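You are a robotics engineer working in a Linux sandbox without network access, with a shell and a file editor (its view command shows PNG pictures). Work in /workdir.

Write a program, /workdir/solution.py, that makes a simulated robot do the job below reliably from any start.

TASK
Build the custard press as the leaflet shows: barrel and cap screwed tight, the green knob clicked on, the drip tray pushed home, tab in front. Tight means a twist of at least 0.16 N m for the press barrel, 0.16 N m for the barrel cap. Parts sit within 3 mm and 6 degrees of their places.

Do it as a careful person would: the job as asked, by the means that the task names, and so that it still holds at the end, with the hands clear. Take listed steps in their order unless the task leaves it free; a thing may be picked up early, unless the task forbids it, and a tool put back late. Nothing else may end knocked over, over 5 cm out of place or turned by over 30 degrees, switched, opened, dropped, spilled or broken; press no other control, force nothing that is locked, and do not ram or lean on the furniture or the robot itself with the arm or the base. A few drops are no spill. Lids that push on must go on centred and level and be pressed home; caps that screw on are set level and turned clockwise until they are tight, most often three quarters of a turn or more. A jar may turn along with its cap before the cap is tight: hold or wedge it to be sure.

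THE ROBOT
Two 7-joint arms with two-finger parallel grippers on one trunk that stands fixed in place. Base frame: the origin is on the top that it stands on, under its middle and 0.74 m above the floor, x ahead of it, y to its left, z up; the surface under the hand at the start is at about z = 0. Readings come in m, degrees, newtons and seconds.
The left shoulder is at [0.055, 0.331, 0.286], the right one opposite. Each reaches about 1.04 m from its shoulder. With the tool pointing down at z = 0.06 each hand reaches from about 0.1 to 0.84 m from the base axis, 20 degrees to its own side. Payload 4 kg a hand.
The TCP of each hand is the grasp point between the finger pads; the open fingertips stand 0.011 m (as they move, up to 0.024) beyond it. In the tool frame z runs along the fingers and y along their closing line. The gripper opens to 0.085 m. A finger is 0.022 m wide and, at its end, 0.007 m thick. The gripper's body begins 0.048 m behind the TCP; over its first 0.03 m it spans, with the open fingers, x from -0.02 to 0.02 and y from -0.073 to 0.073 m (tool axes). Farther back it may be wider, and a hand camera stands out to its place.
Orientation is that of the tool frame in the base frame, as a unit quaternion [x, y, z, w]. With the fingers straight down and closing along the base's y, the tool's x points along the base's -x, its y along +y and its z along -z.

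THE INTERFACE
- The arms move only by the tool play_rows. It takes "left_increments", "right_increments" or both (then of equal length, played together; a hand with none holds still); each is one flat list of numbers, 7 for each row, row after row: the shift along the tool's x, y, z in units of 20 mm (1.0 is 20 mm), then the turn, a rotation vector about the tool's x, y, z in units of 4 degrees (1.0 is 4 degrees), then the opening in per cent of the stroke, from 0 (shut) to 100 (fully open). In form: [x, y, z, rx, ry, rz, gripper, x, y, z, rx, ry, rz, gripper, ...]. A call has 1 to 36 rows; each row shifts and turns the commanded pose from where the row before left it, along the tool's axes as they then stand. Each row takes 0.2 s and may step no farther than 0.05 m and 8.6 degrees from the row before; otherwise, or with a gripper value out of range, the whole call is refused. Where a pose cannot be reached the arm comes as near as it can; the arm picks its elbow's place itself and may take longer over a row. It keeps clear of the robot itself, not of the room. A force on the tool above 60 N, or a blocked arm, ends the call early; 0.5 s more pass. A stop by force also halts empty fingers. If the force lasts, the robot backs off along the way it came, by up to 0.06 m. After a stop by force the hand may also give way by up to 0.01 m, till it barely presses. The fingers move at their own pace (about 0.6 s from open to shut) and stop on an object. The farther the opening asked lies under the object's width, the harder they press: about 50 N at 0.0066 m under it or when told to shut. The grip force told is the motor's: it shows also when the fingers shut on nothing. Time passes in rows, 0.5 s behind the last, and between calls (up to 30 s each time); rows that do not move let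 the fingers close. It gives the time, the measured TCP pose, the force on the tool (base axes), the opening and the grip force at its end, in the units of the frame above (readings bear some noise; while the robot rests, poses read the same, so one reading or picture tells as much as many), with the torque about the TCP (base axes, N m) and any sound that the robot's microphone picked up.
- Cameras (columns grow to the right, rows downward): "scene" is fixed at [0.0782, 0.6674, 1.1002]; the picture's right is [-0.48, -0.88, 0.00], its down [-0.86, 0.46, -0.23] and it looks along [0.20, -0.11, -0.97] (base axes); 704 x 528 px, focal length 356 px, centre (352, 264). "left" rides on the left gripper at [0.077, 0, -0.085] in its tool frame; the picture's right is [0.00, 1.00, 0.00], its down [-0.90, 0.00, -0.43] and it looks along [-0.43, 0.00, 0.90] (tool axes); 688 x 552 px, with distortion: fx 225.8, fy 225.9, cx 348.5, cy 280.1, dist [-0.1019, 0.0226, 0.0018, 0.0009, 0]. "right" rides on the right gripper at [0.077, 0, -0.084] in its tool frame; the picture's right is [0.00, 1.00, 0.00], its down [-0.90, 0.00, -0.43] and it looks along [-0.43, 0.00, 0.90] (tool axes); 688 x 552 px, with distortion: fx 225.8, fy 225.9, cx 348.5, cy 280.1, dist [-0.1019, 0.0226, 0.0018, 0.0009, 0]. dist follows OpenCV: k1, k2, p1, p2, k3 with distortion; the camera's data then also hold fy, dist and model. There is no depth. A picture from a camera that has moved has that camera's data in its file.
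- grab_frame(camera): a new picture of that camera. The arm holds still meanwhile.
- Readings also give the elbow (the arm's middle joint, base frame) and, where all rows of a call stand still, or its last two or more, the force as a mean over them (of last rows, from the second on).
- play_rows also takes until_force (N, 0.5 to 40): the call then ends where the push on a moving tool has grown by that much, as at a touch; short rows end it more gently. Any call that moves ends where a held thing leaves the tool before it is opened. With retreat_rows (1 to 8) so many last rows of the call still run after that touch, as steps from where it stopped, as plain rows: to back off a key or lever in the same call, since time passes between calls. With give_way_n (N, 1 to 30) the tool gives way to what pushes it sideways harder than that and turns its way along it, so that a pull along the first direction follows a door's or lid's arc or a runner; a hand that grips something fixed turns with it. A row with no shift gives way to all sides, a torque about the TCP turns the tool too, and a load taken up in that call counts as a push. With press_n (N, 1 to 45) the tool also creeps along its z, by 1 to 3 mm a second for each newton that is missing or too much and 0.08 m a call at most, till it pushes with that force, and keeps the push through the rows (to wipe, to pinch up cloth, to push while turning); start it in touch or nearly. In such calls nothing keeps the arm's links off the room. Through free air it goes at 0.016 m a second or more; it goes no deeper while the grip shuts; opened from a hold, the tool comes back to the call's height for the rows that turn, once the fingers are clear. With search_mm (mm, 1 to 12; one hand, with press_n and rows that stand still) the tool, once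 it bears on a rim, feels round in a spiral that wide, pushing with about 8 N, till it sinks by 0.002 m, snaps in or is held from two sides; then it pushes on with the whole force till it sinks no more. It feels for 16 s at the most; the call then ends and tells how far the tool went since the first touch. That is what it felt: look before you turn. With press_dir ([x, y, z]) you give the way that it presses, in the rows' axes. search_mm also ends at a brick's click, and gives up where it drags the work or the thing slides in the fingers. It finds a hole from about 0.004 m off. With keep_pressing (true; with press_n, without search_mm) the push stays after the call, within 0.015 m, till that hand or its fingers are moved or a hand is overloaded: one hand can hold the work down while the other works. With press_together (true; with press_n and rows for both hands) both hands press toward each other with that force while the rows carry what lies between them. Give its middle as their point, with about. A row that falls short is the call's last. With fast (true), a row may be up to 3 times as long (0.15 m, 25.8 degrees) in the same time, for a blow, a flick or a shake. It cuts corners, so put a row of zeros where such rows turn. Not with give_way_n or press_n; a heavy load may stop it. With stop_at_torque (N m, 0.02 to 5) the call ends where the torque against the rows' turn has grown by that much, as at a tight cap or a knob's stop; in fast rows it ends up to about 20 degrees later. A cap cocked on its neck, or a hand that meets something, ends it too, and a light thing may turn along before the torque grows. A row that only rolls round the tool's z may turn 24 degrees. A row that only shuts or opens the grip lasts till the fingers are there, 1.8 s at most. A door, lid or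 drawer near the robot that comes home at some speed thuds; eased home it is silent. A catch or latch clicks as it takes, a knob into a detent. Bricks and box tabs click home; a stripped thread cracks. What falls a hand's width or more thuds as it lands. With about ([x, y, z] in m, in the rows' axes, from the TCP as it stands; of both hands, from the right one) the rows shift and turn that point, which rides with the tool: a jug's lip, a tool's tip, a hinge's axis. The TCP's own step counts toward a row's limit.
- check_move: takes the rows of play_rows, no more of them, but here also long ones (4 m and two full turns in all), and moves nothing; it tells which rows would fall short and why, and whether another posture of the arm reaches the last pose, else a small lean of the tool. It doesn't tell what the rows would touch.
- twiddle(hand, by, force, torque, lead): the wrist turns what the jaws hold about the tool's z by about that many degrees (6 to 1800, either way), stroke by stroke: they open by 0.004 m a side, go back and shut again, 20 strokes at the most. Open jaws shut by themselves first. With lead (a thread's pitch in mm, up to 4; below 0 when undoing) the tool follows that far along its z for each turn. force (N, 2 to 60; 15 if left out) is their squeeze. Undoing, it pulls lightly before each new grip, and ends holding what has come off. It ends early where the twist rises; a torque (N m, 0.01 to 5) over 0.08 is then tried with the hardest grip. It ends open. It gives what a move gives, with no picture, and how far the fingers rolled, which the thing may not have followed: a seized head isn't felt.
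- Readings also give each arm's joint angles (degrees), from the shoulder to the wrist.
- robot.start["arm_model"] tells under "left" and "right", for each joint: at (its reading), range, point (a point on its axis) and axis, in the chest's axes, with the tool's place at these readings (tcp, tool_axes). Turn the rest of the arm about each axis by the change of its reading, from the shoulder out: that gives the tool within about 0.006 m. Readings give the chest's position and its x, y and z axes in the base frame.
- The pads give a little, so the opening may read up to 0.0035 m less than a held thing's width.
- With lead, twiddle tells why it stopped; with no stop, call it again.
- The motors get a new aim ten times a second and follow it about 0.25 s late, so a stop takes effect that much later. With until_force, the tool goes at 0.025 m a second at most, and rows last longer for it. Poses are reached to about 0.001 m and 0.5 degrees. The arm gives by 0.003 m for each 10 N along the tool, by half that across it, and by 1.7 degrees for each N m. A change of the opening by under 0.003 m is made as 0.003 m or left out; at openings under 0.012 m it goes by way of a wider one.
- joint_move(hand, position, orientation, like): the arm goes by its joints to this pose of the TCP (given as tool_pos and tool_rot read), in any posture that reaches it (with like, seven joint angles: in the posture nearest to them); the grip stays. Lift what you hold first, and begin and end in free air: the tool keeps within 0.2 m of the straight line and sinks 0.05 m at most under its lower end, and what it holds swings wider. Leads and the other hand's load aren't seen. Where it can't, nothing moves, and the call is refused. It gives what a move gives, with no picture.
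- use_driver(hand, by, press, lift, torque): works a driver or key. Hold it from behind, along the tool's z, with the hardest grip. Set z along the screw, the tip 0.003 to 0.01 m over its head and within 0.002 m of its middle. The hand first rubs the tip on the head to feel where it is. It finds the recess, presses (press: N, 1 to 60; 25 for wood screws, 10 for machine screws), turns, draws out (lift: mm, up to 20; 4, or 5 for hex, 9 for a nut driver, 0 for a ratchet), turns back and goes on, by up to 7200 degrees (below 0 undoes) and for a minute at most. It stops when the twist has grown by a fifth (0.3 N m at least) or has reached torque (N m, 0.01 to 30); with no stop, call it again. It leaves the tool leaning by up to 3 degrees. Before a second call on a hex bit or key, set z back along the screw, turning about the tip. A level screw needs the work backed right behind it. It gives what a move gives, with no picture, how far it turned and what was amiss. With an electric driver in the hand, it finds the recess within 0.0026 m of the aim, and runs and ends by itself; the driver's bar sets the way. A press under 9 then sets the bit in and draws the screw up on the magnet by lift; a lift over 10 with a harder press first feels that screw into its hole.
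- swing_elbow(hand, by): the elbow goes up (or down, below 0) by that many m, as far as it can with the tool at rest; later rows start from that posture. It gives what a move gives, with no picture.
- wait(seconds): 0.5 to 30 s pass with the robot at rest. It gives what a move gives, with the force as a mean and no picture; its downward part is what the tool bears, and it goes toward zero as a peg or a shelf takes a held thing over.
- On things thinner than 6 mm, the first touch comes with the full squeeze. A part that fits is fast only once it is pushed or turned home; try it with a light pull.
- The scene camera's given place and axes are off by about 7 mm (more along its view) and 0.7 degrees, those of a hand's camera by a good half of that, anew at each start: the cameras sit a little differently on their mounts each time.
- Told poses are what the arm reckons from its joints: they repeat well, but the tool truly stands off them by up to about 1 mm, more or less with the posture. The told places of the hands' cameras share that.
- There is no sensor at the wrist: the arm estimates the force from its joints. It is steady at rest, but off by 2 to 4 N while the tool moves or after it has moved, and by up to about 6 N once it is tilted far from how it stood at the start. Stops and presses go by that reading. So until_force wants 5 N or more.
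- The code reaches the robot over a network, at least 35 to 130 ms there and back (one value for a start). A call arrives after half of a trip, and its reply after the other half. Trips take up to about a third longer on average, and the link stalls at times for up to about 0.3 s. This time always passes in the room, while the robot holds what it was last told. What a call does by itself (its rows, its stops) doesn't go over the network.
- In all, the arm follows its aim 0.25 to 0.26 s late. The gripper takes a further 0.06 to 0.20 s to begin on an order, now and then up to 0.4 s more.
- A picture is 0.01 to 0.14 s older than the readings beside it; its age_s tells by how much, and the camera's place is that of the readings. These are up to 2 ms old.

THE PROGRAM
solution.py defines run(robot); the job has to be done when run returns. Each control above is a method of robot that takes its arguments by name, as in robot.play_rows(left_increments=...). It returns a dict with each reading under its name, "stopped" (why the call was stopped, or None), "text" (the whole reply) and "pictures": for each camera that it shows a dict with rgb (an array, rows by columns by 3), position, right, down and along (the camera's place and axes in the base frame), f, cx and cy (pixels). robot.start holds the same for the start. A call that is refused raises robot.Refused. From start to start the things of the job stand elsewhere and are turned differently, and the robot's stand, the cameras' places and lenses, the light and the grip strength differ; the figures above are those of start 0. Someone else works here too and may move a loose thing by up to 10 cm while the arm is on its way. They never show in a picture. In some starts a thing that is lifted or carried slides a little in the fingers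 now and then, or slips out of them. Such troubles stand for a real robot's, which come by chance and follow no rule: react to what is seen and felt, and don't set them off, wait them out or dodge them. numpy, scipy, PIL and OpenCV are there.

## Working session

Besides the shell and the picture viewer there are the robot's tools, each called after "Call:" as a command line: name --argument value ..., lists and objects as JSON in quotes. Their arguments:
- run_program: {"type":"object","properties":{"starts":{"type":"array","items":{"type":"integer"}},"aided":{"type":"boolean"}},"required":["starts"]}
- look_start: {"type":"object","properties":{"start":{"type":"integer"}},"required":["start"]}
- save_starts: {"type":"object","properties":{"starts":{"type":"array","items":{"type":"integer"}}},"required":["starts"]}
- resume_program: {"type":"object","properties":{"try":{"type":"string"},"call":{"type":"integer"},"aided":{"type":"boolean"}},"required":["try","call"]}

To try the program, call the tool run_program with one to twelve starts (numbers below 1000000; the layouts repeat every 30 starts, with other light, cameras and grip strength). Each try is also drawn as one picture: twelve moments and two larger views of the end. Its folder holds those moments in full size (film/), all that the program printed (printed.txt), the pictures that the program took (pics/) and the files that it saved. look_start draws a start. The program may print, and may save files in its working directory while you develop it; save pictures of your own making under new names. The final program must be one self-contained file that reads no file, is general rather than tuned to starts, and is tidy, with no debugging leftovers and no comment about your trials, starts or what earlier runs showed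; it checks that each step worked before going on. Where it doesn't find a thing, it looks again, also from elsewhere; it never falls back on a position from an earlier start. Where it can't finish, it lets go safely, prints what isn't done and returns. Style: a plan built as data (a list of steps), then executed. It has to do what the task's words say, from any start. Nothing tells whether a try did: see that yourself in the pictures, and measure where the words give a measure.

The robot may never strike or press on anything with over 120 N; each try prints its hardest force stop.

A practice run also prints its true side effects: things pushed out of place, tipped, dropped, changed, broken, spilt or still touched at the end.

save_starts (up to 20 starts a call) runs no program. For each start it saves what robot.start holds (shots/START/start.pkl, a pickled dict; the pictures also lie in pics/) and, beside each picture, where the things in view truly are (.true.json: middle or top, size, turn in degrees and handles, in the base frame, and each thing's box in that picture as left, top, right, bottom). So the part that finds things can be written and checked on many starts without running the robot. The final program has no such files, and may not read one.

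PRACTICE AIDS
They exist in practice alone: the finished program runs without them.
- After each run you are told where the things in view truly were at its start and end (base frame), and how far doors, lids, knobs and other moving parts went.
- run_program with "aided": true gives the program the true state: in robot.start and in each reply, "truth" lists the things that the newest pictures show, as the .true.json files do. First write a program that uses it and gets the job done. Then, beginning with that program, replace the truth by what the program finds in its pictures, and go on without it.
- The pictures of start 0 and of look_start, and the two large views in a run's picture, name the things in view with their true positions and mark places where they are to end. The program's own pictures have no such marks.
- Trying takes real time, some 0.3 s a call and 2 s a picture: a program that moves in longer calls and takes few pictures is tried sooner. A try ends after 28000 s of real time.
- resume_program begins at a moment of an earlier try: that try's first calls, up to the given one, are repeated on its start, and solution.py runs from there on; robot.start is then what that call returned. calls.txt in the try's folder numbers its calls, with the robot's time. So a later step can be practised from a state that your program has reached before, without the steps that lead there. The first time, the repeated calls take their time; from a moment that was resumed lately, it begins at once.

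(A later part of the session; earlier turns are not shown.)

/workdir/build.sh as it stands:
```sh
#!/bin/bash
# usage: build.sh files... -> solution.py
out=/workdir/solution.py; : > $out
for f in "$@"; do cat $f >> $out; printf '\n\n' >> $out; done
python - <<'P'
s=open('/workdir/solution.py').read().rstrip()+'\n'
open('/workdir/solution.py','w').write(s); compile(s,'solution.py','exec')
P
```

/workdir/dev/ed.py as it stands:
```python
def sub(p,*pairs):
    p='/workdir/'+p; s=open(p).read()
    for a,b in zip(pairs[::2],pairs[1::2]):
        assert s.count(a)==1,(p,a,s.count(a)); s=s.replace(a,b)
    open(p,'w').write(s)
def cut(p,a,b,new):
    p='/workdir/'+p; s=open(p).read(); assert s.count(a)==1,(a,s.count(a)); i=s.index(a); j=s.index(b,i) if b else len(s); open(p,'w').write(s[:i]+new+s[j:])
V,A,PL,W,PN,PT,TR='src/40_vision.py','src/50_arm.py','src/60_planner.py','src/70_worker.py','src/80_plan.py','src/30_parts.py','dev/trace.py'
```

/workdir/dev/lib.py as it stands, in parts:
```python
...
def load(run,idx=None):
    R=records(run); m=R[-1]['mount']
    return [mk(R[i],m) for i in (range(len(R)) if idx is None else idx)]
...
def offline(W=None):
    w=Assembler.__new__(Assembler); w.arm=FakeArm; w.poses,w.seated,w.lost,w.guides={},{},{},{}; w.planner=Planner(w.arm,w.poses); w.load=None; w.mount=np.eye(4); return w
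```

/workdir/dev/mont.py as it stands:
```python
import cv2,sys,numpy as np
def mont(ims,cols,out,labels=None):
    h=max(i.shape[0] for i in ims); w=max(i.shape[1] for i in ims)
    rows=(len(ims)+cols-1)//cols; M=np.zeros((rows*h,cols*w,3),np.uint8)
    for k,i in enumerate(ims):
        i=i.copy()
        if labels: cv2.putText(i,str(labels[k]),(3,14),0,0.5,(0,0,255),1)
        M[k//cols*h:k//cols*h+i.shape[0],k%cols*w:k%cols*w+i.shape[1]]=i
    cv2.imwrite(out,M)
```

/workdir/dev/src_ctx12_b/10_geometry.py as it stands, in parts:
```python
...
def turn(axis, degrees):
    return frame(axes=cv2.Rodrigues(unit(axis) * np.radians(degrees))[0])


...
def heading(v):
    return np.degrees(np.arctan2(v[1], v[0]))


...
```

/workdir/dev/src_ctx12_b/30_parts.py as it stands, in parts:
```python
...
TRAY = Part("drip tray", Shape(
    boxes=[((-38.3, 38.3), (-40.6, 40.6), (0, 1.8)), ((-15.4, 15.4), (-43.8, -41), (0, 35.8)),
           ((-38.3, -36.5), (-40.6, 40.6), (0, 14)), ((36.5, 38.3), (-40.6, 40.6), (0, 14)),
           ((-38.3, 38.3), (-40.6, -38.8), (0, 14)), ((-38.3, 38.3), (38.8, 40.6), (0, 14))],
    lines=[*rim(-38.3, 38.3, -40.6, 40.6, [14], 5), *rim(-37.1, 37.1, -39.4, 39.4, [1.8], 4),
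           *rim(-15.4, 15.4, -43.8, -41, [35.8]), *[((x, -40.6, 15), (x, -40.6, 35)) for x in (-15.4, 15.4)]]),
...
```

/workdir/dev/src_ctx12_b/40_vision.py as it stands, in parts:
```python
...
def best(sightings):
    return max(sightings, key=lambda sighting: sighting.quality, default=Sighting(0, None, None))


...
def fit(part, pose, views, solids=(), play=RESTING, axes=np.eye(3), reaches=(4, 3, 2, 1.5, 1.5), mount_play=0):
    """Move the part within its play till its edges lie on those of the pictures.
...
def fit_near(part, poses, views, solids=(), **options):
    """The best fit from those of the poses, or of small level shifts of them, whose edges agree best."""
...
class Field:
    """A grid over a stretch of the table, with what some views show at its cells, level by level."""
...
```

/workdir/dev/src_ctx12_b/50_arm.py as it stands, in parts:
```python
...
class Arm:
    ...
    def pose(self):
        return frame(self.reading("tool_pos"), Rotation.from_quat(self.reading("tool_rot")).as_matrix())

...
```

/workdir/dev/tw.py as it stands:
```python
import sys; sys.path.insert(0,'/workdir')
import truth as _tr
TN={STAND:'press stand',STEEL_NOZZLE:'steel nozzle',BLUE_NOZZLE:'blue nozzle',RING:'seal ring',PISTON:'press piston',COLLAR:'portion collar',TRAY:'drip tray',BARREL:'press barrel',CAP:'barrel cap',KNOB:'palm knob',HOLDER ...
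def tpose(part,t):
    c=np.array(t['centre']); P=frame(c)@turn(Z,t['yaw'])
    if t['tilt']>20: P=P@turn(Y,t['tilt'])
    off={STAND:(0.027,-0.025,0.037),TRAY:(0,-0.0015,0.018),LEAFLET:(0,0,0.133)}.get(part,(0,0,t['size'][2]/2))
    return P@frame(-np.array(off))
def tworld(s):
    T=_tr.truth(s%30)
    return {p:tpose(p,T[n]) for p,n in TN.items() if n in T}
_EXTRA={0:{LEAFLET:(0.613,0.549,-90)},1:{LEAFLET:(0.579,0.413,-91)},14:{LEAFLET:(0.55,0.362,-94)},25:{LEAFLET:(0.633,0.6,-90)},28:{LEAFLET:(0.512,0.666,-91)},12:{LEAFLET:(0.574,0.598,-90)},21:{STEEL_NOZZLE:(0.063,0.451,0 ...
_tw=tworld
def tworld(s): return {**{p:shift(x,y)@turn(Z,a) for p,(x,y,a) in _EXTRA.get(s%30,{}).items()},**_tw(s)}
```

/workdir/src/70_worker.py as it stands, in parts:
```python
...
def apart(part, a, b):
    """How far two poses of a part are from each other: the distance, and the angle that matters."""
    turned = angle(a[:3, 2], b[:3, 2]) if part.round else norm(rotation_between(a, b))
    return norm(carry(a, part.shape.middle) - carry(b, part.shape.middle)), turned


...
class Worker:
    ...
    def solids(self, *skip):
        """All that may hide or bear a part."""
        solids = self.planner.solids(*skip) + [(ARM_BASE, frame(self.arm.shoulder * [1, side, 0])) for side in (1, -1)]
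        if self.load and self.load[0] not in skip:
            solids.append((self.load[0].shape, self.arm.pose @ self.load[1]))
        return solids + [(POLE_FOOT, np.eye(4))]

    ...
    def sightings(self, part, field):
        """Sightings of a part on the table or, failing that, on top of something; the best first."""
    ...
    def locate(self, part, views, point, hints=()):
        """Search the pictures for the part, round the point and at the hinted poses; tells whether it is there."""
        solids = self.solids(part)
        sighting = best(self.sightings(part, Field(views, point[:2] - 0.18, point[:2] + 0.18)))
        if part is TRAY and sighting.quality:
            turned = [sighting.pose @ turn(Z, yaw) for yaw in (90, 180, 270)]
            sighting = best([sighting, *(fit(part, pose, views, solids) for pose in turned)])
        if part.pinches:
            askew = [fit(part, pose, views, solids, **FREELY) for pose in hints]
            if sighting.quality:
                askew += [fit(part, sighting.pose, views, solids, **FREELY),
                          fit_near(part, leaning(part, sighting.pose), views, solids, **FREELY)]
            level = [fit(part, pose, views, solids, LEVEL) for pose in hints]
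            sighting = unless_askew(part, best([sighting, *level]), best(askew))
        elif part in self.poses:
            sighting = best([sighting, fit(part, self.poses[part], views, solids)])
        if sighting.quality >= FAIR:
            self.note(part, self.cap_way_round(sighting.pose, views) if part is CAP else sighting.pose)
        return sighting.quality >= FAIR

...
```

```bash
cd /workdir; cat > dev/t22.py <<'E'
exec(open('/workdir/dev/lib.py').read())
for run in sys.argv[1:]:
    L=open(f'/workdir/runs/{run}/log.txt').read()
    for p,x,y,yaw in re.findall(r'\[\d+ p(\d+) [^\]]*\] +locate drip tray -> True \[ *([-\d.]+) +([-\d.]+)[^\]]*\] tilt [\d.]+ yaw (-?\d+)',L)[:2]:
        p=int(p); V=load(run,[p-2,p-1]); w=offline(); w.poses.update(V[1].poses); pt=np.array([float(x),float(y),18])/1000
        sol=w.solids(TRAY); right=best(w.sightings(TRAY,Field(V,pt[:2]-0.18,pt[:2]+0.18)))
        right=best([right,fit_near(TRAY,[right.pose@turn(Z,a) for a in (90,180,270)],V,sol)])
        res=[]
        for a in (90,180,270):
            s=fit_near(TRAY,[right.pose@turn(Z,a)],V,sol)
            old=best([s,fit(TRAY,s.pose@turn(Z,180),V,sol)])
            new=best([s,fit_near(TRAY,[s.pose@turn(Z,b) for b in (90,180,270)],V,sol)])
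            ok=lambda f:'+' if apart(TRAY,f.pose,right.pose)[1]<5 else '-'
            res.append('%2.0f%s%s'%(100*s.quality,ok(old),ok(new)))
        print(run[9:],p,'%2.0f'%(100*right.quality),'%4.0f'%((heading(right.pose[:3,0])-float(yaw)+180)%360-180),*res,flush=True)
E
ls -d runs/045_* runs/042_* runs/038_* | sed 's/runs\///' | xargs -n 6 -P 2 python dev/t22.py 2>&1 | sort | paste - - - 
```

```text
100 60 74   -0 56-+ 63++ 51-+	100 67 72    0 48-+ 54++ 53-+	101 30 69    1 45-+ 56++ 45-+
102 48 62   -0 32-+ 52++ 35-+	102 52 74   -0 38-+ 61++ 40-+	103 38 69    0 42-+ 52-+ 40-+
103 44 69   -0 47-+ 47++ 42-+	105 33 48  142 33-+ 33++ 37-+	105 41 74   -0 41-+ 57++ 31-+
107 36 69   -0 43-+ 56++ 46-+	113 48 74   -0 48-+ 64++ 42-+	114 41 74   -0 47-+ 70++ 44-+
114 47 75    0 52-+ 56++ 47-+	117 48 71   -0 46-+ 53++ 51-+	123 18 73   -1 42-+ 63++ 43-+
148 16 68    0 52-+ 54-+ 41-+	149 16 69   -0 50-+ 61-+ 44-+	149 23 76   -0 50-+ 60++ 57-+
173 16 70   90 48-+ 54++ 47-+	173 20 67    1 39-+ 49++ 43-+	180 16 80   -0 44-+ 65++ 50-+
181 16 73    0 57-+ 67++ 58-+	181 23 72    0 34-+ 59++ 36-+	182 16 83    0 58-+ 69++ 54-+
183 18 72    1 56-+ 62++ 55-+	184 16 78   -0 37-+ 52++ 48-+	186 16 66   -0 55-+ 65++ 52--
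188 16 70   -0 49-+ 63++ 48-+	188 19 63   -0 37-+ 59++ 45-+	189 16 75    0 46-+ 51++ 50-+
191 16 75   -0 41-+ 64++ 56-+	194 18 72    0 55-+ 65++ 49-+	194 25 79   -0 56-+ 63++ 49-+
196 16 74    2 43-+ 46-+ 35-+	60 18 71    0 58-+ 46++ 59-+	60 25 75   -0 38-+ 51++ 36-+
61 16 75    0 56-+ 64++ 57-+	61 23 82    0 40-+ 34++ 44-+	65 16 61   -0 46-+ 43-+ 43-+
67 16 72    0 40-+ 61++ 43-+	67 23 82   -0 56-+ 65++ 49-+	70 16 75   -0 60-+ 68++ 56-+
70 18 77   -0 49-+ 69++ 41-+	76 16 75   -0 41-+ 46++ 37-+	80 16 71    0 43-+ 66++ 44-+
80 23 74   -0 43-+ 61++ 48-+	82 18 58    0 41-+ 51++ 39-+	87 18 77    0 38-+ 65++ 50-+
90 48 82   -0 63-+ 68++ 56-+	95 25 79    0 43-+ 65++ 47-+	96 48 79    0 53-+ 62++ 49-+
```

```bash
cd /workdir; python - <<'E'
exec(open('dev/ed.py').read())
sub(W,'''            sighting = best([sighting, *(fit(part, pose, views, solids) for pose in turned)])
''','''            sighting = best([sighting, fit_near(part, turned, views, solids)])
''')
E
./build.sh src/[1-8]0*.py; awk 'length>120{print FNR": "length}' solution.py; diff dev/final_043.py solution.py; cp solution.py dev/final_046.py; rm -rf dev/src_ctx12_c; cp -r src dev/src_ctx12_c; python -c "import solution"
```

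```text
1402c1402,1403
<             sighting = best([sighting, fit(part, sighting.pose @ turn(Z, 180), views, solids)])
---
>             turned = [sighting.pose @ turn(Z, yaw) for yaw in (90, 180, 270)]
>             sighting = best([sighting, fit_near(part, turned, views, solids)])
1565c1566,1569
<         """Lift the load a little. What lies under the stand's deck is first drawn out by the shortest way."""
---
>         """Lift the load a little. What lies under the stand's deck is first drawn out by the shortest way.
> 
>         Where the arm cannot go straight up, as beside its own base, it leaves the way it came.
>         """
1572c1576,1578
<         self.move([*path, shift(z=0.023) @ path[-1]], step=0.005)
---
>         if not self.arm.follow([*path, shift(z=0.023) @ path[-1]], step=0.005):
>             self.mind_load()
>             self.move([self.arm.aim @ shift(z=-HOVER)], step=0.005)
```

Call:
run_program --starts '[192,197,199,200,201,202,204,205,206,208,209,217]' --aided false

```text
start 192: the program ran to its end; ended at 1005 s after 507 calls; force stops 0; side effects: none; picture: runs/046_start192/film.png
truly, at the start (base frame, m): press stand middle [0.231, 0.592, 0.037], turned -180.0 degrees; steel nozzle middle [0.114, 0.798, 0.018], turned -127.0 degrees; blue nozzle middle [0.423, 0.784, 0.018], turned -44.0 degrees; seal ring middle [0.213, 0.855, 0.046], turned 90.0 degrees; press piston middle [0.457, 0.285, 0.062], turned 89.0 degrees; portion collar middle [0.144, 0.453, 0.01], turned 119.0 degrees; drip tray middle [0.326, 0.444, 0.018], turned -95.0 degrees; press barrel middle [0.325, 0.32, 0.048], turned 85.0 degrees; barrel cap middle [0.336, 0.735, 0.009], turned 82.0 degrees; palm knob middle [0.428, 0.862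, 0.016], turned 89.0 degrees; brown egg middle [0.314, -0.016, 0.036], turned 90.0 degrees; lifting knob middle [0.32, 0.08, 0.018], turned 90.0 degrees; brown egg middle [0.314, -0.084, 0.036], turned 90.0 degrees; long sleeve middle [0.255, 0.06, 0.03], turned 90.0 degrees; brown egg middle [0.246, -0.016, 0.036], turned 90.0 degrees; egg holder middle [0.28, -0.05, 0.011], turned -90.0 degrees
truly, at the end (base frame, m): press stand middle [0.231, 0.592, 0.037], turned -180.0 degrees; blue nozzle middle [0.172, 0.568, 0.059], turned 16.0 degrees; press piston middle [0.259, 0.567, 0.15], turned 128.0 degrees; portion collar middle [0.259, 0.567, 0.18], turned 159.0 degrees; drip tray middle [0.259, 0.574, 0.03], turned -180.0 degrees; press barrel middle [0.258, 0.567, 0.114], turned 155.0 degrees; barrel cap middle [0.258, 0.567, 0.161], turned 41.0 degrees; palm knob middle [0.259, 0.567, 0.214], turned 129.0 degrees; long sleeve middle [0.255, 0.06, 0.03], turned 90.0 degrees; short sleeve middle [0.255, 0.123, 0.015], turned 90.0 degrees; lifting knob middle [0.32, 0.08, 0.018], turned 90.0 degrees; brown egg middle [0.246, -0.016, 0.036], turned 90.0 degrees; brown egg middle [0.314, -0.016, 0.036], turned 90.0 degrees; egg holder middle [0.28, -0.05, 0.011], turned -90.0 degrees; brown egg middle [0.246, -0.084, 0.036], turned 90.0 degrees; brown egg middle [0.314, -0.084, 0.036], turned 90.0 degrees
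truly, parts that move: pink snack box right inner wall turns from 90 (shut) to 0 (open) degrees: 0 at the start, 0 to 0 on the way, 0 at the end; pink snack box right wall top turns from 90 (shut) to 0 (open) degrees: 0 at the start, 0 to 0 on the way, 0 at the end; pink snack box right front ear turns from 90 (shut) to 0 (open) degrees: -0 at the start, -0 to -0 on the way, -0 at the end; pink snack box right outer wall turns from 90 (shut) to 0 (open) degrees: -0 at the start, -0 to -0 on the way, -0 at the end; pink snack box right lid wing turns from 90 (shut) to 0 (open) degrees: 0 at the start, 0 to 0 on the way, 0 at the end
The custard press is built.

start 197: the program ran to its end; ended at 1385 s after 759 calls; force stops 0; side effects: none; picture: runs/046_start197/film.png
truly, at the start (base frame, m): press stand middle [0.33, 0.224, 0.037], turned -147.0 degrees; steel nozzle middle [0.321, 0.489, 0.018], turned -91.0 degrees; blue nozzle middle [0.479, 0.141, 0.018], turned -85.0 degrees; seal ring middle [0.475, 0.428, 0.046], turned 36.0 degrees; press piston middle [0.138, 0.041, 0.062], turned -135.0 degrees; portion collar middle [0.405, 0.077, 0.01], turned -18.0 degrees; drip tray middle [0.171, 0.149, 0.018], turned -147.0 degrees; press barrel middle [0.183, -0.034, 0.048], turned 51.0 degrees; barrel cap middle [0.501, 0.299, 0.009], turned 59.0 degrees; palm knob middle [0.595, 0.374, 0.016], turned -106.0 degrees; nozzle holder middle [0.475, 0.428, 0.023], turned -144.0 degrees; fried spring roll middle [0.591, 0.668, 0.012], turned -51.0 degrees; custard press leaflet middle [0.548, -0.019, 0.133], turned -140.0 degrees; small cracker sandwich middle [0.672, 0.587, 0.011], turned -130.0 degrees; custard pot middle [0.739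, 0.52, 0.015], turned -135.0 degrees; pink snack box right inner wall middle [0.709, 0.705, 0.001], turned to 0.0 degrees (shut 90.0, open 0.0)
truly, at the end (base frame, m): press stand middle [0.33, 0.224, 0.037], turned -147.0 degrees; blue nozzle middle [0.294, 0.171, 0.059], turned -28.0 degrees; press piston middle [0.367, 0.218, 0.15], turned -136.0 degrees; portion collar middle [0.367, 0.218, 0.18], turned -34.0 degrees; drip tray middle [0.363, 0.223, 0.03], turned -147.0 degrees; press barrel middle [0.366, 0.218, 0.114], turned -5.0 degrees; barrel cap middle [0.366, 0.218, 0.161], turned 41.0 degrees; palm knob middle [0.367, 0.218, 0.214], turned 146.0 degrees; brown egg middle [-0.072, -0.233, 0.036], turned 45.0 degrees; brown egg middle [-0.12, -0.281, 0.036], turned 45.0 degrees; brown egg middle [-0.12, -0.185, 0.036], turned 45.0 degrees; brown egg middle [-0.168, -0.233, 0.036], turned 45.0 degrees; egg holder middle [-0.12, -0.233, 0.011], turned -135.0 degrees; long sleeve middle [-0.06, -0.138, 0.03], turned 45.0 degrees; lifting knob middle [0.0, -0.17, 0.018], turned 45.0 degrees; short sleeve middle [-0.016, -0.093, 0.015], turned 45.0 degrees
truly, parts that move: pink snack box right inner wall turns from 90 (shut) to 0 (open) degrees: 0 at the start, 0 to 0 on the way, 0 at the end
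Trouble: the barrel is no longer where it was.
Trouble: stopped (left hand): the held thing left the tool; the commanded pose is now the measured one.
Trouble: stopped (left hand): the held thing left the tool; the commanded pose is now the measured one.
Trouble: stopped in row 4 (left hand): the held thing left the tool; the commanded pose is now the measured one.
The custard press is built.

start 199: the program ran to its end; ended at 1090 s after 539 calls; force stops 0; side effects: none; picture: runs/046_start199/film.png
truly, at the start (base frame, m): press stand middle [0.325, 0.143, 0.037], turned 175.0 degrees; steel nozzle middle [0.06, 0.227, 0.018], turned -85.0 degrees; blue nozzle middle [0.269, 0.436, 0.018], turned -98.0 degrees; seal ring middle [0.168, 0.407, 0.046], turned 98.0 degrees; press piston middle [0.257, -0.184, 0.062], turned 62.0 degrees; portion collar middle [0.413, 0.007, 0.01], turned 133.0 degrees; drip tray middle [0.194, -0.024, 0.018], turned -108.0 degrees; press barrel middle [0.074, -0.125, 0.048], turned 123.0 degrees; barrel cap middle [0.371, 0.288, 0.009], turned 68.0 degrees; palm knob middle [0.379, 0.385, 0.016], turned 117.0 degrees; custard press leaflet middle [0.565, 0.177, 0.133], turned -94.0 degrees; custard pot middle [0.305, 0.64, 0.015], turned -90.0 degrees; nozzle holder middle [0.168, 0.407, 0.023], turned -82.0 degrees; small cracker sandwich middle [0.21, 0.64, 0.011], turned -85.0 degrees
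truly, at the end (base frame, m): press stand middle [0.325, 0.143, 0.037], turned 175.0 degrees; blue nozzle middle [0.265, 0.123, 0.059], turned 118.0 degrees; press piston middle [0.35, 0.116, 0.15], turned -63.0 degrees; portion collar middle [0.35, 0.115, 0.18], turned -32.0 degrees; drip tray middle [0.35, 0.122, 0.03], turned 175.0 degrees; press barrel middle [0.35, 0.116, 0.114], turned -2.0 degrees; barrel cap middle [0.35, 0.116, 0.161], turned 63.0 degrees; palm knob middle [0.35, 0.116, 0.214], turned 82.0 degrees; fried spring roll middle [0.095, 0.64, 0.012], turned -6.0 degrees; small cracker sandwich middle [0.21, 0.64, 0.011], turned -85.0 degrees; nozzle holder middle [0.168, 0.407, 0.023], turned -82.0 degrees; pink snack box right inner wall middle [0.152, 0.75, 0.001], turned to 0.0 degrees (shut 90.0, open 0.0); custard pot middle [0.305, 0.64, 0.015], turned -90.0 degrees
truly, parts that move: pink snack box right lid wing turns from 90 (shut) to 0 (open) degrees: 0 at the start, 0 to 0 on the way, 0 at the end; pink snack box right inner wall turns from 90 (shut) to 0 (open) degrees: 0 at the start, 0 to 0 on the way, 0 at the end; pink snack box right wall top turns from 90 (shut) to 0 (open) degrees: 0 at the start, 0 to 0 on the way, 0 at the end; pink snack box right outer wall turns from 90 (shut) to 0 (open) degrees: -0 at the start, -0 to -0 on the way, -0 at the end; pink snack box right front ear turns from 90 (shut) to 0 (open) degrees: -0 at the start, -0 to -0 on the way, -0 at the end
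Trouble: the piston is not in its place.
The custard press is built.

start 200: the program ran to its end; ended at 1082 s after 566 calls; force stops 0; side effects: none; picture: runs/046_start200/film.png
truly, at the start (base frame, m): press stand middle [0.41, 0.386, 0.037], turned 110.0 degrees; steel nozzle middle [0.418, 0.685, 0.018], turned -52.0 degrees; blue nozzle middle [0.164, 0.346, 0.018], turned -21.0 degrees; seal ring middle [0.231, 0.627, 0.046], turned 96.0 degrees; press piston middle [0.467, 0.221, 0.062], turned 0.0 degrees; portion collar middle [0.245, 0.409, 0.01], turned -160.0 degrees; drip tray middle [0.18, 0.238, 0.018], turned -108.0 degrees; press barrel middle [0.322, 0.143, 0.048], turned 88.0 degrees; barrel cap middle [0.382, 0.559, 0.009], turned 72.0 degrees; palm knob middle [0.331, 0.664, 0.016], turned 126.0 degrees; lifting knob middle [0.32, -0.12, 0.018], turned 90.0 degrees; short sleeve middle [0.255, -0.077, 0.015], turned 90.0 degrees; custard press leaflet middle [0.628, 0.385, 0.133], turned -91.0 degrees; long sleeve middle [0.255, -0.14, 0.03], turned 90.0 degrees; brown egg middle [0.314, -0.216, 0.036], turned 90.0 degrees; brown egg middle [0.246, -0.216, 0.036], turned 90.0 degrees
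truly, at the end (base frame, m): press stand middle [0.414, 0.386, 0.037], turned 102.0 degrees; blue nozzle middle [0.376, 0.438, 0.059], turned -26.0 degrees; press piston middle [0.396, 0.354, 0.15], turned -37.0 degrees; portion collar middle [0.395, 0.355, 0.18], turned 62.0 degrees; drip tray middle [0.402, 0.355, 0.03], turned 103.0 degrees; press barrel middle [0.395, 0.355, 0.114], turned -169.0 degrees; barrel cap middle [0.395, 0.355, 0.161], turned 178.0 degrees; palm knob middle [0.396, 0.354, 0.214], turned 47.0 degrees; nozzle holder middle [0.232, 0.626, 0.023], turned -84.0 degrees
truly, parts that move: pink snack box right inner wall turns from 90 (shut) to 0 (open) degrees: 0 at the start, 0 to 0 on the way, 0 at the end; pink snack box right lid wing turns from 90 (shut) to 0 (open) degrees: 0 at the start, 0 to 0 on the way, 0 at the end; pink snack box right wall top turns from 90 (shut) to 0 (open) degrees: 0 at the start, 0 to 0 on the way, 0 at the end
The custard press is built.

start 201: the program ran to its end; ended at 1191 s after 607 calls; force stops 0; side effects: none; picture: runs/046_start201/film.png
truly, at the start (base frame, m): press stand middle [0.407, 0.208, 0.037], turned 8.0 degrees; blue nozzle middle [0.154, 0.309, 0.018], turned -45.0 degrees; seal ring middle [0.242, 0.507, 0.046], turned 88.0 degrees; press piston middle [0.15, 0.14, 0.062], turned -177.0 degrees; portion collar middle [0.159, 0.238, 0.01], turned -164.0 degrees; drip tray middle [0.247, 0.144, 0.018], turned -89.0 degrees; press barrel middle [0.257, 0.029, 0.048], turned 99.0 degrees; barrel cap middle [0.327, 0.411, 0.009], turned -82.0 degrees; palm knob middle [0.435, 0.419, 0.016], turned 102.0 degrees; nozzle holder middle [0.242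, 0.507, 0.023], turned -92.0 degrees; custard press leaflet middle [0.625, 0.289, 0.133], turned -89.0 degrees; short sleeve middle [0.255, -0.177, 0.015], turned 90.0 degrees; lifting knob middle [0.32, -0.22, 0.018], turned 90.0 degrees; long sleeve middle [0.255, -0.24, 0.03], turned 90.0 degrees; brown egg middle [0.314, -0.316, 0.036], turned 90.0 degrees; custard pot middle [0.355, 0.79, 0.015], turned -90.0 degrees
truly, at the end (base frame, m): press stand middle [0.407, 0.209, 0.037], turned 7.0 degrees; blue nozzle middle [0.462, 0.24, 0.059], turned -94.0 degrees; press piston middle [0.377, 0.231, 0.15], turned -165.0 degrees; portion collar middle [0.377, 0.231, 0.18], turned -157.0 degrees; drip tray middle [0.378, 0.224, 0.03], turned 7.0 degrees; press barrel middle [0.377, 0.23, 0.114], turned 106.0 degrees; barrel cap middle [0.377, 0.23, 0.161], turned -76.0 degrees; palm knob middle [0.377, 0.231, 0.214], turned 108.0 degrees; nozzle holder middle [0.242, 0.508, 0.023], turned -92.0 degrees; fried spring roll middle [0.145, 0.79, 0.012], turned -6.0 degrees
truly, parts that move: pink snack box right inner wall turns from 90 (shut) to 0 (open) degrees: 0 at the start, 0 to 0 on the way, 0 at the end; pink snack box right wall top turns from 90 (shut) to 0 (open) degrees: 0 at the start, 0 to 0 on the way, 0 at the end; pink snack box right outer wall turns from 90 (shut) to 0 (open) degrees: -0 at the start, -0 to -0 on the way, -0 at the end
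Trouble: the steel nozzle is not between the fingers.
Trouble: the blue nozzle is not between the fingers.
Trouble: the piston is not in its place.
Trouble: there is no way to take the piston.
The custard press is built.

start 202: the program ran to its end; ended at 1001 s after 527 calls; force stops 0; side effects: none; picture: runs/046_start202/film.png
truly, at the start (base frame, m): press stand middle [0.311, 0.22, 0.037], turned -44.0 degrees; steel nozzle middle [0.407, 0.578, 0.018], turned 103.0 degrees; blue nozzle middle [0.429, 0.485, 0.018], turned -109.0 degrees; seal ring middle [0.478, 0.412, 0.046], turned 46.0 degrees; press piston middle [0.316, -0.078, 0.062], turned 0.0 degrees; portion collar middle [0.455, 0.132, 0.01], turned 55.0 degrees; drip tray middle [0.237, 0.045, 0.018], turned -154.0 degrees; press barrel middle [0.08, 0.059, 0.048], turned 23.0 degrees; barrel cap middle [0.505, 0.226, 0.009], turned 18.0 degrees; palm knob middle [0.62, 0.3, 0.016], turned 61.0 degrees; fried spring roll middle [0.591, 0.668, 0.012], turned -51.0 degrees; nozzle holder middle [0.478, 0.412, 0.023], turned -134.0 degrees; small cracker sandwich middle [0.672, 0.587, 0.011], turned -130.0 degrees; custard press leaflet middle [0.622, 0.084, 0.133], turned -131.0 degrees; custard pot middle [0.739, 0.52, 0.015], turned -135.0 degrees; pink snack box right inner wall middle [0.709, 0.705, 0.001], turned to 0.0 degrees (shut 90.0, open 0.0)
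truly, at the end (base frame, m): press stand middle [0.311, 0.22, 0.037], turned -44.0 degrees; blue nozzle middle [0.371, 0.197, 0.059], turned -164.0 degrees; press piston middle [0.309, 0.256, 0.15], turned -45.0 degrees; portion collar middle [0.309, 0.256, 0.18], turned 41.0 degrees; drip tray middle [0.304, 0.252, 0.03], turned -44.0 degrees; press barrel middle [0.309, 0.257, 0.114], turned 24.0 degrees; barrel cap middle [0.309, 0.257, 0.161], turned -29.0 degrees; palm knob middle [0.309, 0.256, 0.214], turned 46.0 degrees; brown egg middle [-0.072, -0.233, 0.036], turned 45.0 degrees; brown egg middle [-0.12, -0.281, 0.036], turned 45.0 degrees; brown egg middle [-0.12, -0.185, 0.036], turned 45.0 degrees; brown egg middle [-0.168, -0.233, 0.036], turned 45.0 degrees; egg holder middle [-0.12, -0.233, 0.011], turned -135.0 degrees; long sleeve middle [-0.06, -0.138, 0.03], turned 45.0 degrees; lifting knob middle [0.0, -0.17, 0.018], turned 45.0 degrees; short sleeve middle [-0.016, -0.093, 0.015], turned 45.0 degrees
truly, parts that move: pink snack box right inner wall turns from 90 (shut) to 0 (open) degrees: 0 at the start, 0 to 0 on the way, 0 at the end; pink snack box right wall top turns from 90 (shut) to 0 (open) degrees: 0 at the start, 0 to 0 on the way, 0 at the end
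Trouble: the barrel cap is not between the fingers.
The custard press is built.

start 204: the program ran to its end; ended at 1008 s after 524 calls; force stops 0; side effects: none; picture: runs/046_start204/film.png
truly, at the start (base frame, m): press stand middle [0.343, 0.206, 0.037], turned -138.0 degrees; steel nozzle middle [0.322, 0.424, 0.018], turned 71.0 degrees; blue nozzle middle [0.406, 0.066, 0.018], turned -38.0 degrees; seal ring middle [0.448, 0.419, 0.046], turned 49.0 degrees; press piston middle [0.156, 0.008, 0.062], turned 4.0 degrees; portion collar middle [0.24, -0.064, 0.01], turned 146.0 degrees; drip tray middle [0.238, 0.088, 0.018], turned -126.0 degrees; press barrel middle [0.082, 0.186, 0.048], turned 11.0 degrees; barrel cap middle [0.522, 0.242, 0.009], turned 1.0 degrees; palm knob middle [0.646, 0.318, 0.016], turned -135.0 degrees; nozzle holder middle [0.448, 0.419, 0.023], turned -131.0 degrees; custard press leaflet middle [0.644, 0.062, 0.133], turned -136.0 degrees; fried spring roll middle [0.591, 0.668, 0.012], turned -51.0 degrees; small cracker sandwich middle [0.672, 0.587, 0.011], turned -130.0 degrees
truly, at the end (base frame, m): press stand middle [0.343, 0.206, 0.037], turned -138.0 degrees; blue nozzle middle [0.316, 0.148, 0.059], turned -62.0 degrees; press piston middle [0.38, 0.205, 0.15], turned -104.0 degrees; portion collar middle [0.38, 0.205, 0.18], turned 38.0 degrees; drip tray middle [0.375, 0.21, 0.03], turned -138.0 degrees; press barrel middle [0.38, 0.205, 0.114], turned -56.0 degrees; barrel cap middle [0.38, 0.205, 0.161], turned -103.0 degrees; palm knob middle [0.38, 0.205, 0.214], turned -144.0 degrees; brown egg middle [-0.072, -0.233, 0.036], turned 45.0 degrees; brown egg middle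 [-0.12, -0.281, 0.036], turned 45.0 degrees; brown egg middle [-0.12, -0.185, 0.036], turned 45.0 degrees; brown egg middle [-0.168, -0.233, 0.036], turned 45.0 degrees; egg holder middle [-0.12, -0.233, 0.011], turned -135.0 degrees; long sleeve middle [-0.06, -0.138, 0.03], turned 45.0 degrees; lifting knob middle [0.0, -0.17, 0.018], turned 45.0 degrees; short sleeve middle [-0.016, -0.093, 0.015], turned 45.0 degrees
truly, parts that move: pink snack box right inner wall turns from 90 (shut) to 0 (open) degrees: 0 at the start, 0 to 0 on the way, 0 at the end; pink snack box right wall top turns from 90 (shut) to 0 (open) degrees: 0 at the start, 0 to 0 on the way, 0 at the end
The custard press is built.

start 205: the program ran to its end; ended at 1097 s after 573 calls; force stops 0; side effects: none; picture: runs/046_start205/film.png
truly, at the start (base frame, m): press stand middle [0.44, 0.547, 0.037], turned 91.0 degrees; steel nozzle middle [0.308, 0.679, 0.018], turned 169.0 degrees; blue nozzle middle [0.314, 0.602, 0.018], turned 61.0 degrees; seal ring middle [0.16, 0.76, 0.046], turned 77.0 degrees; press piston middle [0.182, 0.343, 0.062], turned -165.0 degrees; portion collar middle [0.322, 0.533, 0.01], turned 135.0 degrees; drip tray middle [0.226, 0.481, 0.018], turned 78.0 degrees; press barrel middle [0.309, 0.343, 0.028], turned 161.0 degrees; barrel cap middle [0.375, 0.768, 0.009], turned 70.0 degrees; palm knob middle [0.371, 0.89, 0.016], turned 56.0 degrees; nozzle holder middle [0.16, 0.76, 0.023], turned -103.0 degrees; brown egg middle [0.314, -0.016, 0.036], turned 90.0 degrees; lifting knob middle [0.32, 0.08, 0.018], turned 90.0 degrees; brown egg middle [0.314, -0.084, 0.036], turned 90.0 degrees; brown egg middle [0.246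, -0.016, 0.036], turned 90.0 degrees; long sleeve middle [0.255, 0.06, 0.03], turned 90.0 degrees
truly, at the end (base frame, m): press stand middle [0.44, 0.547, 0.037], turned 91.0 degrees; blue nozzle middle [0.414, 0.605, 0.059], turned 151.0 degrees; press piston middle [0.417, 0.519, 0.15], turned -73.0 degrees; portion collar middle [0.416, 0.519, 0.18], turned -64.0 degrees; drip tray middle [0.423, 0.518, 0.03], turned 91.0 degrees; press barrel middle [0.416, 0.519, 0.114], turned -113.0 degrees; barrel cap middle [0.416, 0.519, 0.161], turned 166.0 degrees; palm knob middle [0.417, 0.519, 0.214], turned 148.0 degrees; short sleeve middle [0.255, 0.123, 0.015], turned 90.0 degrees; brown egg middle [0.246, -0.016, 0.036], turned 90.0 degrees; brown egg middle [0.314, -0.016, 0.036], turned 90.0 degrees; egg holder middle [0.28, -0.05, 0.011], turned -90.0 degrees; brown egg middle [0.246, -0.084, 0.036], turned 90.0 degrees; brown egg middle [0.314, -0.084, 0.036], turned 90.0 degrees
truly, parts that move: pink snack box right inner wall turns from 90 (shut) to 0 (open) degrees: 0 at the start, 0 to 0 on the way, 0 at the end; pink snack box right wall top turns from 90 (shut) to 0 (open) degrees: 0 at the start, 0 to 0 on the way, 0 at the end; pink snack box right outer wall turns from 90 (shut) to 0 (open) degrees: -0 at the start, -0 to -0 on the way, -0 at the end
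Trouble: the barrel slipped out of the fingers.
The custard press is built.

start 206: the program ran to its end; ended at 1003 s after 530 calls; force stops 0; side effects: none; picture: runs/046_start206/film.png
truly, at the start (base frame, m): press stand middle [0.373, 0.206, 0.037], turned -36.0 degrees; steel nozzle middle [0.213, 0.393, 0.018], turned -28.0 degrees; blue nozzle middle [0.65, 0.275, 0.018], turned -26.0 degrees; seal ring middle [0.452, 0.453, 0.046], turned 59.0 degrees; press piston middle [0.116, 0.053, 0.062], turned -69.0 degrees; portion collar middle [0.254, 0.053, 0.01], turned -23.0 degrees; drip tray middle [0.161, 0.179, 0.018], turned -157.0 degrees; press barrel middle [0.05, 0.127, 0.048], turned 29.0 degrees; barrel cap middle [0.489, 0.298, 0.009], turned 46.0 degrees; palm knob middle [0.564, 0.337, 0.016], turned -16.0 degrees; custard press leaflet middle [0.479, -0.098, 0.133], turned -133.0 degrees; nozzle holder middle [0.452, 0.453, 0.023], turned -121.0 degrees; fried spring roll middle [0.591, 0.668, 0.012], turned -51.0 degrees; small cracker sandwich middle [0.672, 0.587, 0.011], turned -130.0 degrees; custard pot middle [0.739, 0.52, 0.015], turned -135.0 degrees
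truly, at the end (base frame, m): press stand middle [0.372, 0.207, 0.037], turned -36.0 degrees; blue nozzle middle [0.435, 0.192, 0.059], turned -63.0 degrees; press piston middle [0.366, 0.243, 0.15], turned -109.0 degrees; portion collar middle [0.366, 0.243, 0.18], turned 160.0 degrees; drip tray middle [0.361, 0.238, 0.03], turned -36.0 degrees; press barrel middle [0.365, 0.243, 0.114], turned -7.0 degrees; barrel cap middle [0.365, 0.243, 0.161], turned 40.0 degrees; palm knob middle [0.366, 0.243, 0.214], turned -52.0 degrees; brown egg middle [-0.072, -0.233, 0.036], turned 45.0 degrees; brown egg middle [-0.12, -0.281, 0.036], turned 45.0 degrees; brown egg middle [-0.12, -0.185, 0.036], turned 45.0 degrees; brown egg middle [-0.168, -0.233, 0.036], turned 45.0 degrees; egg holder middle [-0.12, -0.233, 0.011], turned -135.0 degrees; long sleeve middle [-0.06, -0.138, 0.03], turned 45.0 degrees; lifting knob middle [0.0, -0.17, 0.018], turned 45.0 degrees; short sleeve middle [-0.016, -0.093, 0.015], turned 45.0 degrees
The custard press is built.

start 208: the program ran to its end; ended at 1076 s after 544 calls; force stops 0; side effects: none; picture: runs/046_start208/film.png
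truly, at the start (base frame, m): press stand middle [0.279, 0.578, 0.037], turned 91.0 degrees; steel nozzle middle [0.186, 0.933, 0.016], turned -163.0 degrees; blue nozzle middle [0.12, 0.655, 0.018], turned 62.0 degrees; seal ring middle [0.232, 0.802, 0.046], turned 91.0 degrees; press piston middle [0.32, 0.285, 0.062], turned 17.0 degrees; portion collar middle [0.496, 0.415, 0.01], turned -116.0 degrees; drip tray middle [0.269, 0.421, 0.018], turned -87.0 degrees; press barrel middle [0.171, 0.337, 0.048], turned 87.0 degrees; barrel cap middle [0.341, 0.746, 0.009], turned -118.0 degrees; palm knob middle [0.325, 0.868, 0.016], turned 68.0 degrees; brown egg middle [0.314, -0.016, 0.036], turned 90.0 degrees; lifting knob middle [0.32, 0.08, 0.018], turned 90.0 degrees; long sleeve middle [0.255, 0.06, 0.03], turned 90.0 degrees; brown egg middle [0.246, -0.016, 0.036], turned 90.0 degrees; brown egg middle [0.314, -0.084, 0.036], turned 90.0 degrees; egg holder middle [0.28, -0.05, 0.011], turned -90.0 degrees
truly, at the end (base frame, m): press stand middle [0.279, 0.578, 0.037], turned 91.0 degrees; blue nozzle middle [0.253, 0.636, 0.059], turned -159.0 degrees; press piston middle [0.255, 0.55, 0.15], turned 106.0 degrees; portion collar middle [0.254, 0.551, 0.18], turned -14.0 degrees; drip tray middle [0.261, 0.55, 0.03], turned 91.0 degrees; press barrel middle [0.254, 0.55, 0.114], turned 178.0 degrees; barrel cap middle [0.254, 0.55, 0.161], turned -27.0 degrees; palm knob middle [0.255, 0.55, 0.214], turned 159.0 degrees; long sleeve middle [0.255, 0.06, 0.03], turned 90.0 degrees; short sleeve middle [0.255, 0.123, 0.015], turned 90.0 degrees; lifting knob middle [0.32, 0.08, 0.018], turned 90.0 degrees; brown egg middle [0.246, -0.016, 0.036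], turned 90.0 degrees; brown egg middle [0.314, -0.016, 0.036], turned 90.0 degrees; egg holder middle [0.28, -0.05, 0.011], turned -90.0 degrees; brown egg middle [0.246, -0.084, 0.036], turned 90.0 degrees; brown egg middle [0.314, -0.084, 0.036], turned 90.0 degrees
truly, parts that move: pink snack box right inner wall turns from 90 (shut) to 0 (open) degrees: 0 at the start, 0 to 0 on the way, 0 at the end; pink snack box right outer wall turns from 90 (shut) to 0 (open) degrees: -0 at the start, -0 to -0 on the way, -0 at the end; pink snack box right wall top turns from 90 (shut) to 0 (open) degrees: 0 at the start, 0 to 0 on the way, 0 at the end; pink snack box right lid wing turns from 90 (shut) to 0 (open) degrees: 0 at the start, 0 to 0 on the way, 0 at the end
The custard press is built.

start 209: the program ran to its end; ended at 1043 s after 531 calls; force stops 0; side effects: none; picture: runs/046_start209/film.png
truly, at the start (base frame, m): press stand middle [0.275, 0.288, 0.037], turned 50.0 degrees; steel nozzle middle [0.631, 0.326, 0.018], turned -34.0 degrees; blue nozzle middle [0.459, 0.159, 0.018], turned -169.0 degrees; seal ring middle [0.49, 0.441, 0.046], turned 46.0 degrees; press piston middle [0.28, -0.066, 0.062], turned -166.0 degrees; portion collar middle [0.351, 0.18, 0.01], turned -72.0 degrees; drip tray middle [0.205, 0.125, 0.018], turned -141.0 degrees; press barrel middle [0.086, 0.065, 0.048], turned 58.0 degrees; barrel cap middle [0.502, 0.312, 0.009], turned 59.0 degrees; palm knob middle [0.568, 0.259, 0.016], turned -63.0 degrees; nozzle holder middle [0.49, 0.441, 0.023], turned -134.0 degrees; fried spring roll middle [0.591, 0.668, 0.012], turned -51.0 degrees; custard press leaflet middle [0.626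, 0.081, 0.133], turned -139.0 degrees; small cracker sandwich middle [0.672, 0.587, 0.011], turned -130.0 degrees; custard pot middle [0.739, 0.52, 0.015], turned -135.0 degrees; pink snack box right inner wall middle [0.709, 0.705, 0.001], turned to 0.0 degrees (shut 90.0, open 0.0)
truly, at the end (base frame, m): press stand middle [0.275, 0.288, 0.037], turned 50.0 degrees; blue nozzle middle [0.293, 0.35, 0.059], turned -140.0 degrees; press piston middle [0.238, 0.283, 0.15], turned 84.0 degrees; portion collar middle [0.238, 0.283, 0.18], turned 169.0 degrees; drip tray middle [0.243, 0.278, 0.03], turned 50.0 degrees; press barrel middle [0.238, 0.283, 0.114], turned 150.0 degrees; barrel cap middle [0.238, 0.283, 0.161], turned 159.0 degrees; palm knob middle [0.238, 0.283, 0.214], turned 8.0 degrees; brown egg middle [-0.072, -0.233, 0.036], turned 45.0 degrees; brown egg middle [-0.12, -0.281, 0.036], turned 45.0 degrees; brown egg middle [-0.12, -0.185, 0.036], turned 45.0 degrees; brown egg middle [-0.168, -0.233, 0.036], turned 45.0 degrees; egg holder middle [-0.12, -0.233, 0.011], turned -135.0 degrees; long sleeve middle [-0.06, -0.138, 0.03], turned 45.0 degrees; lifting knob middle [0.0, -0.17, 0.018], turned 45.0 degrees; short sleeve middle [-0.016, -0.093, 0.015], turned 45.0 degrees
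truly, parts that move: pink snack box right inner wall turns from 90 (shut) to 0 (open) degrees: 0 at the start, 0 to 0 on the way, 0 at the end; pink snack box right wall top turns from 90 (shut) to 0 (open) degrees: 0 at the start, 0 to 0 on the way, 0 at the end
Trouble: the drip tray is not between the fingers.
The custard press is built.

start 217: the program ran to its end; ended at 1266 s after 658 calls; force stops 0; side effects: none; picture: runs/046_start217/film.png
truly, at the start (base frame, m): press stand middle [0.344, 0.32, 0.037], turned -90.0 degrees; steel nozzle middle [0.027, 0.437, 0.018], turned 130.0 degrees; blue nozzle middle [0.343, 0.55, 0.018], turned -103.0 degrees; seal ring middle [0.169, 0.495, 0.046], turned 89.0 degrees; press piston middle [0.242, 0.043, 0.062], turned -93.0 degrees; portion collar middle [0.159, 0.334, 0.01], turned -126.0 degrees; drip tray middle [0.185, 0.24, 0.018], turned -91.0 degrees; press barrel middle [0.297, 0.17, 0.048], turned 122.0 degrees; barrel cap middle [0.26, 0.482, 0.009], turned 103.0 degrees; palm knob middle [0.258, 0.642, 0.016], turned -26.0 degrees; custard press leaflet middle [0.559, 0.351, 0.133], turned -88.0 degrees; nozzle holder middle [0.169, 0.495, 0.023], turned -91.0 degrees; lifting knob middle [0.27, -0.17, 0.018], turned 90.0 degrees; short sleeve middle [0.205, -0.127, 0.015], turned 90.0 degrees; long sleeve middle [0.205, -0.19, 0.03], turned 90.0 degrees; brown egg middle [0.264, -0.266, 0.036], turned 90.0 degrees
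truly, at the end (base frame, m): press stand middle [0.344, 0.32, 0.037], turned -90.0 degrees; blue nozzle middle [0.369, 0.261, 0.059], turned -133.0 degrees; press piston middle [0.369, 0.347, 0.15], turned -173.0 degrees; portion collar middle [0.369, 0.347, 0.18], turned -95.0 degrees; drip tray middle [0.362, 0.347, 0.03], turned -90.0 degrees; press barrel middle [0.369, 0.347, 0.114], turned 174.0 degrees; barrel cap middle [0.369, 0.347, 0.161], turned -7.0 degrees; palm knob middle [0.369, 0.347, 0.214], turned -164.0 degrees; nozzle holder middle [0.17, 0.495, 0.023], turned -91.0 degrees; brown egg middle [0.196, -0.266, 0.036], turned 90.0 degrees
truly, parts that move: pink snack box right inner wall turns from 90 (shut) to 0 (open) degrees: 0 at the start, 0 to 0 on the way, 0 at the end; pink snack box right lid wing turns from 90 (shut) to 0 (open) degrees: 0 at the start, 0 to 0 on the way, 0 at the end; pink snack box right wall top turns from 90 (shut) to 0 (open) degrees: 0 at the start, 0 to 0 on the way, 0 at the end; pink snack box right outer wall turns from 90 (shut) to 0 (open) degrees: -0 at the start, -0 to -0 on the way, -0 at the end
Trouble: stopped (left hand): the held thing left the tool; the commanded pose is now the measured one.
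The custard press is built.
```

```bash
cd /workdir && cmp solution.py dev/final_046.py && echo same && wc solution.py && python -m py_compile solution.py && grep -n -i -E "open\(|pickle|truth|trace|imwrite|\.save\(" solution.py; ls runs/046_start201
```

```text
same
  1947  12255 100505 solution.py
1265:        self.load = self.traced = self.first_held = self.origin = None
1553:        self.traced = copy.copy(part)
1554:        self.traced.shape = Tracing(part.shape, pose, view)
1556:            self.traced.colour = "any"
1583:        sighting = follow_in_hand(self.traced, [self.first_held, held], view, self.planner.solids())
calls.txt
film
film.png
pics
printed.txt
solution.py
```

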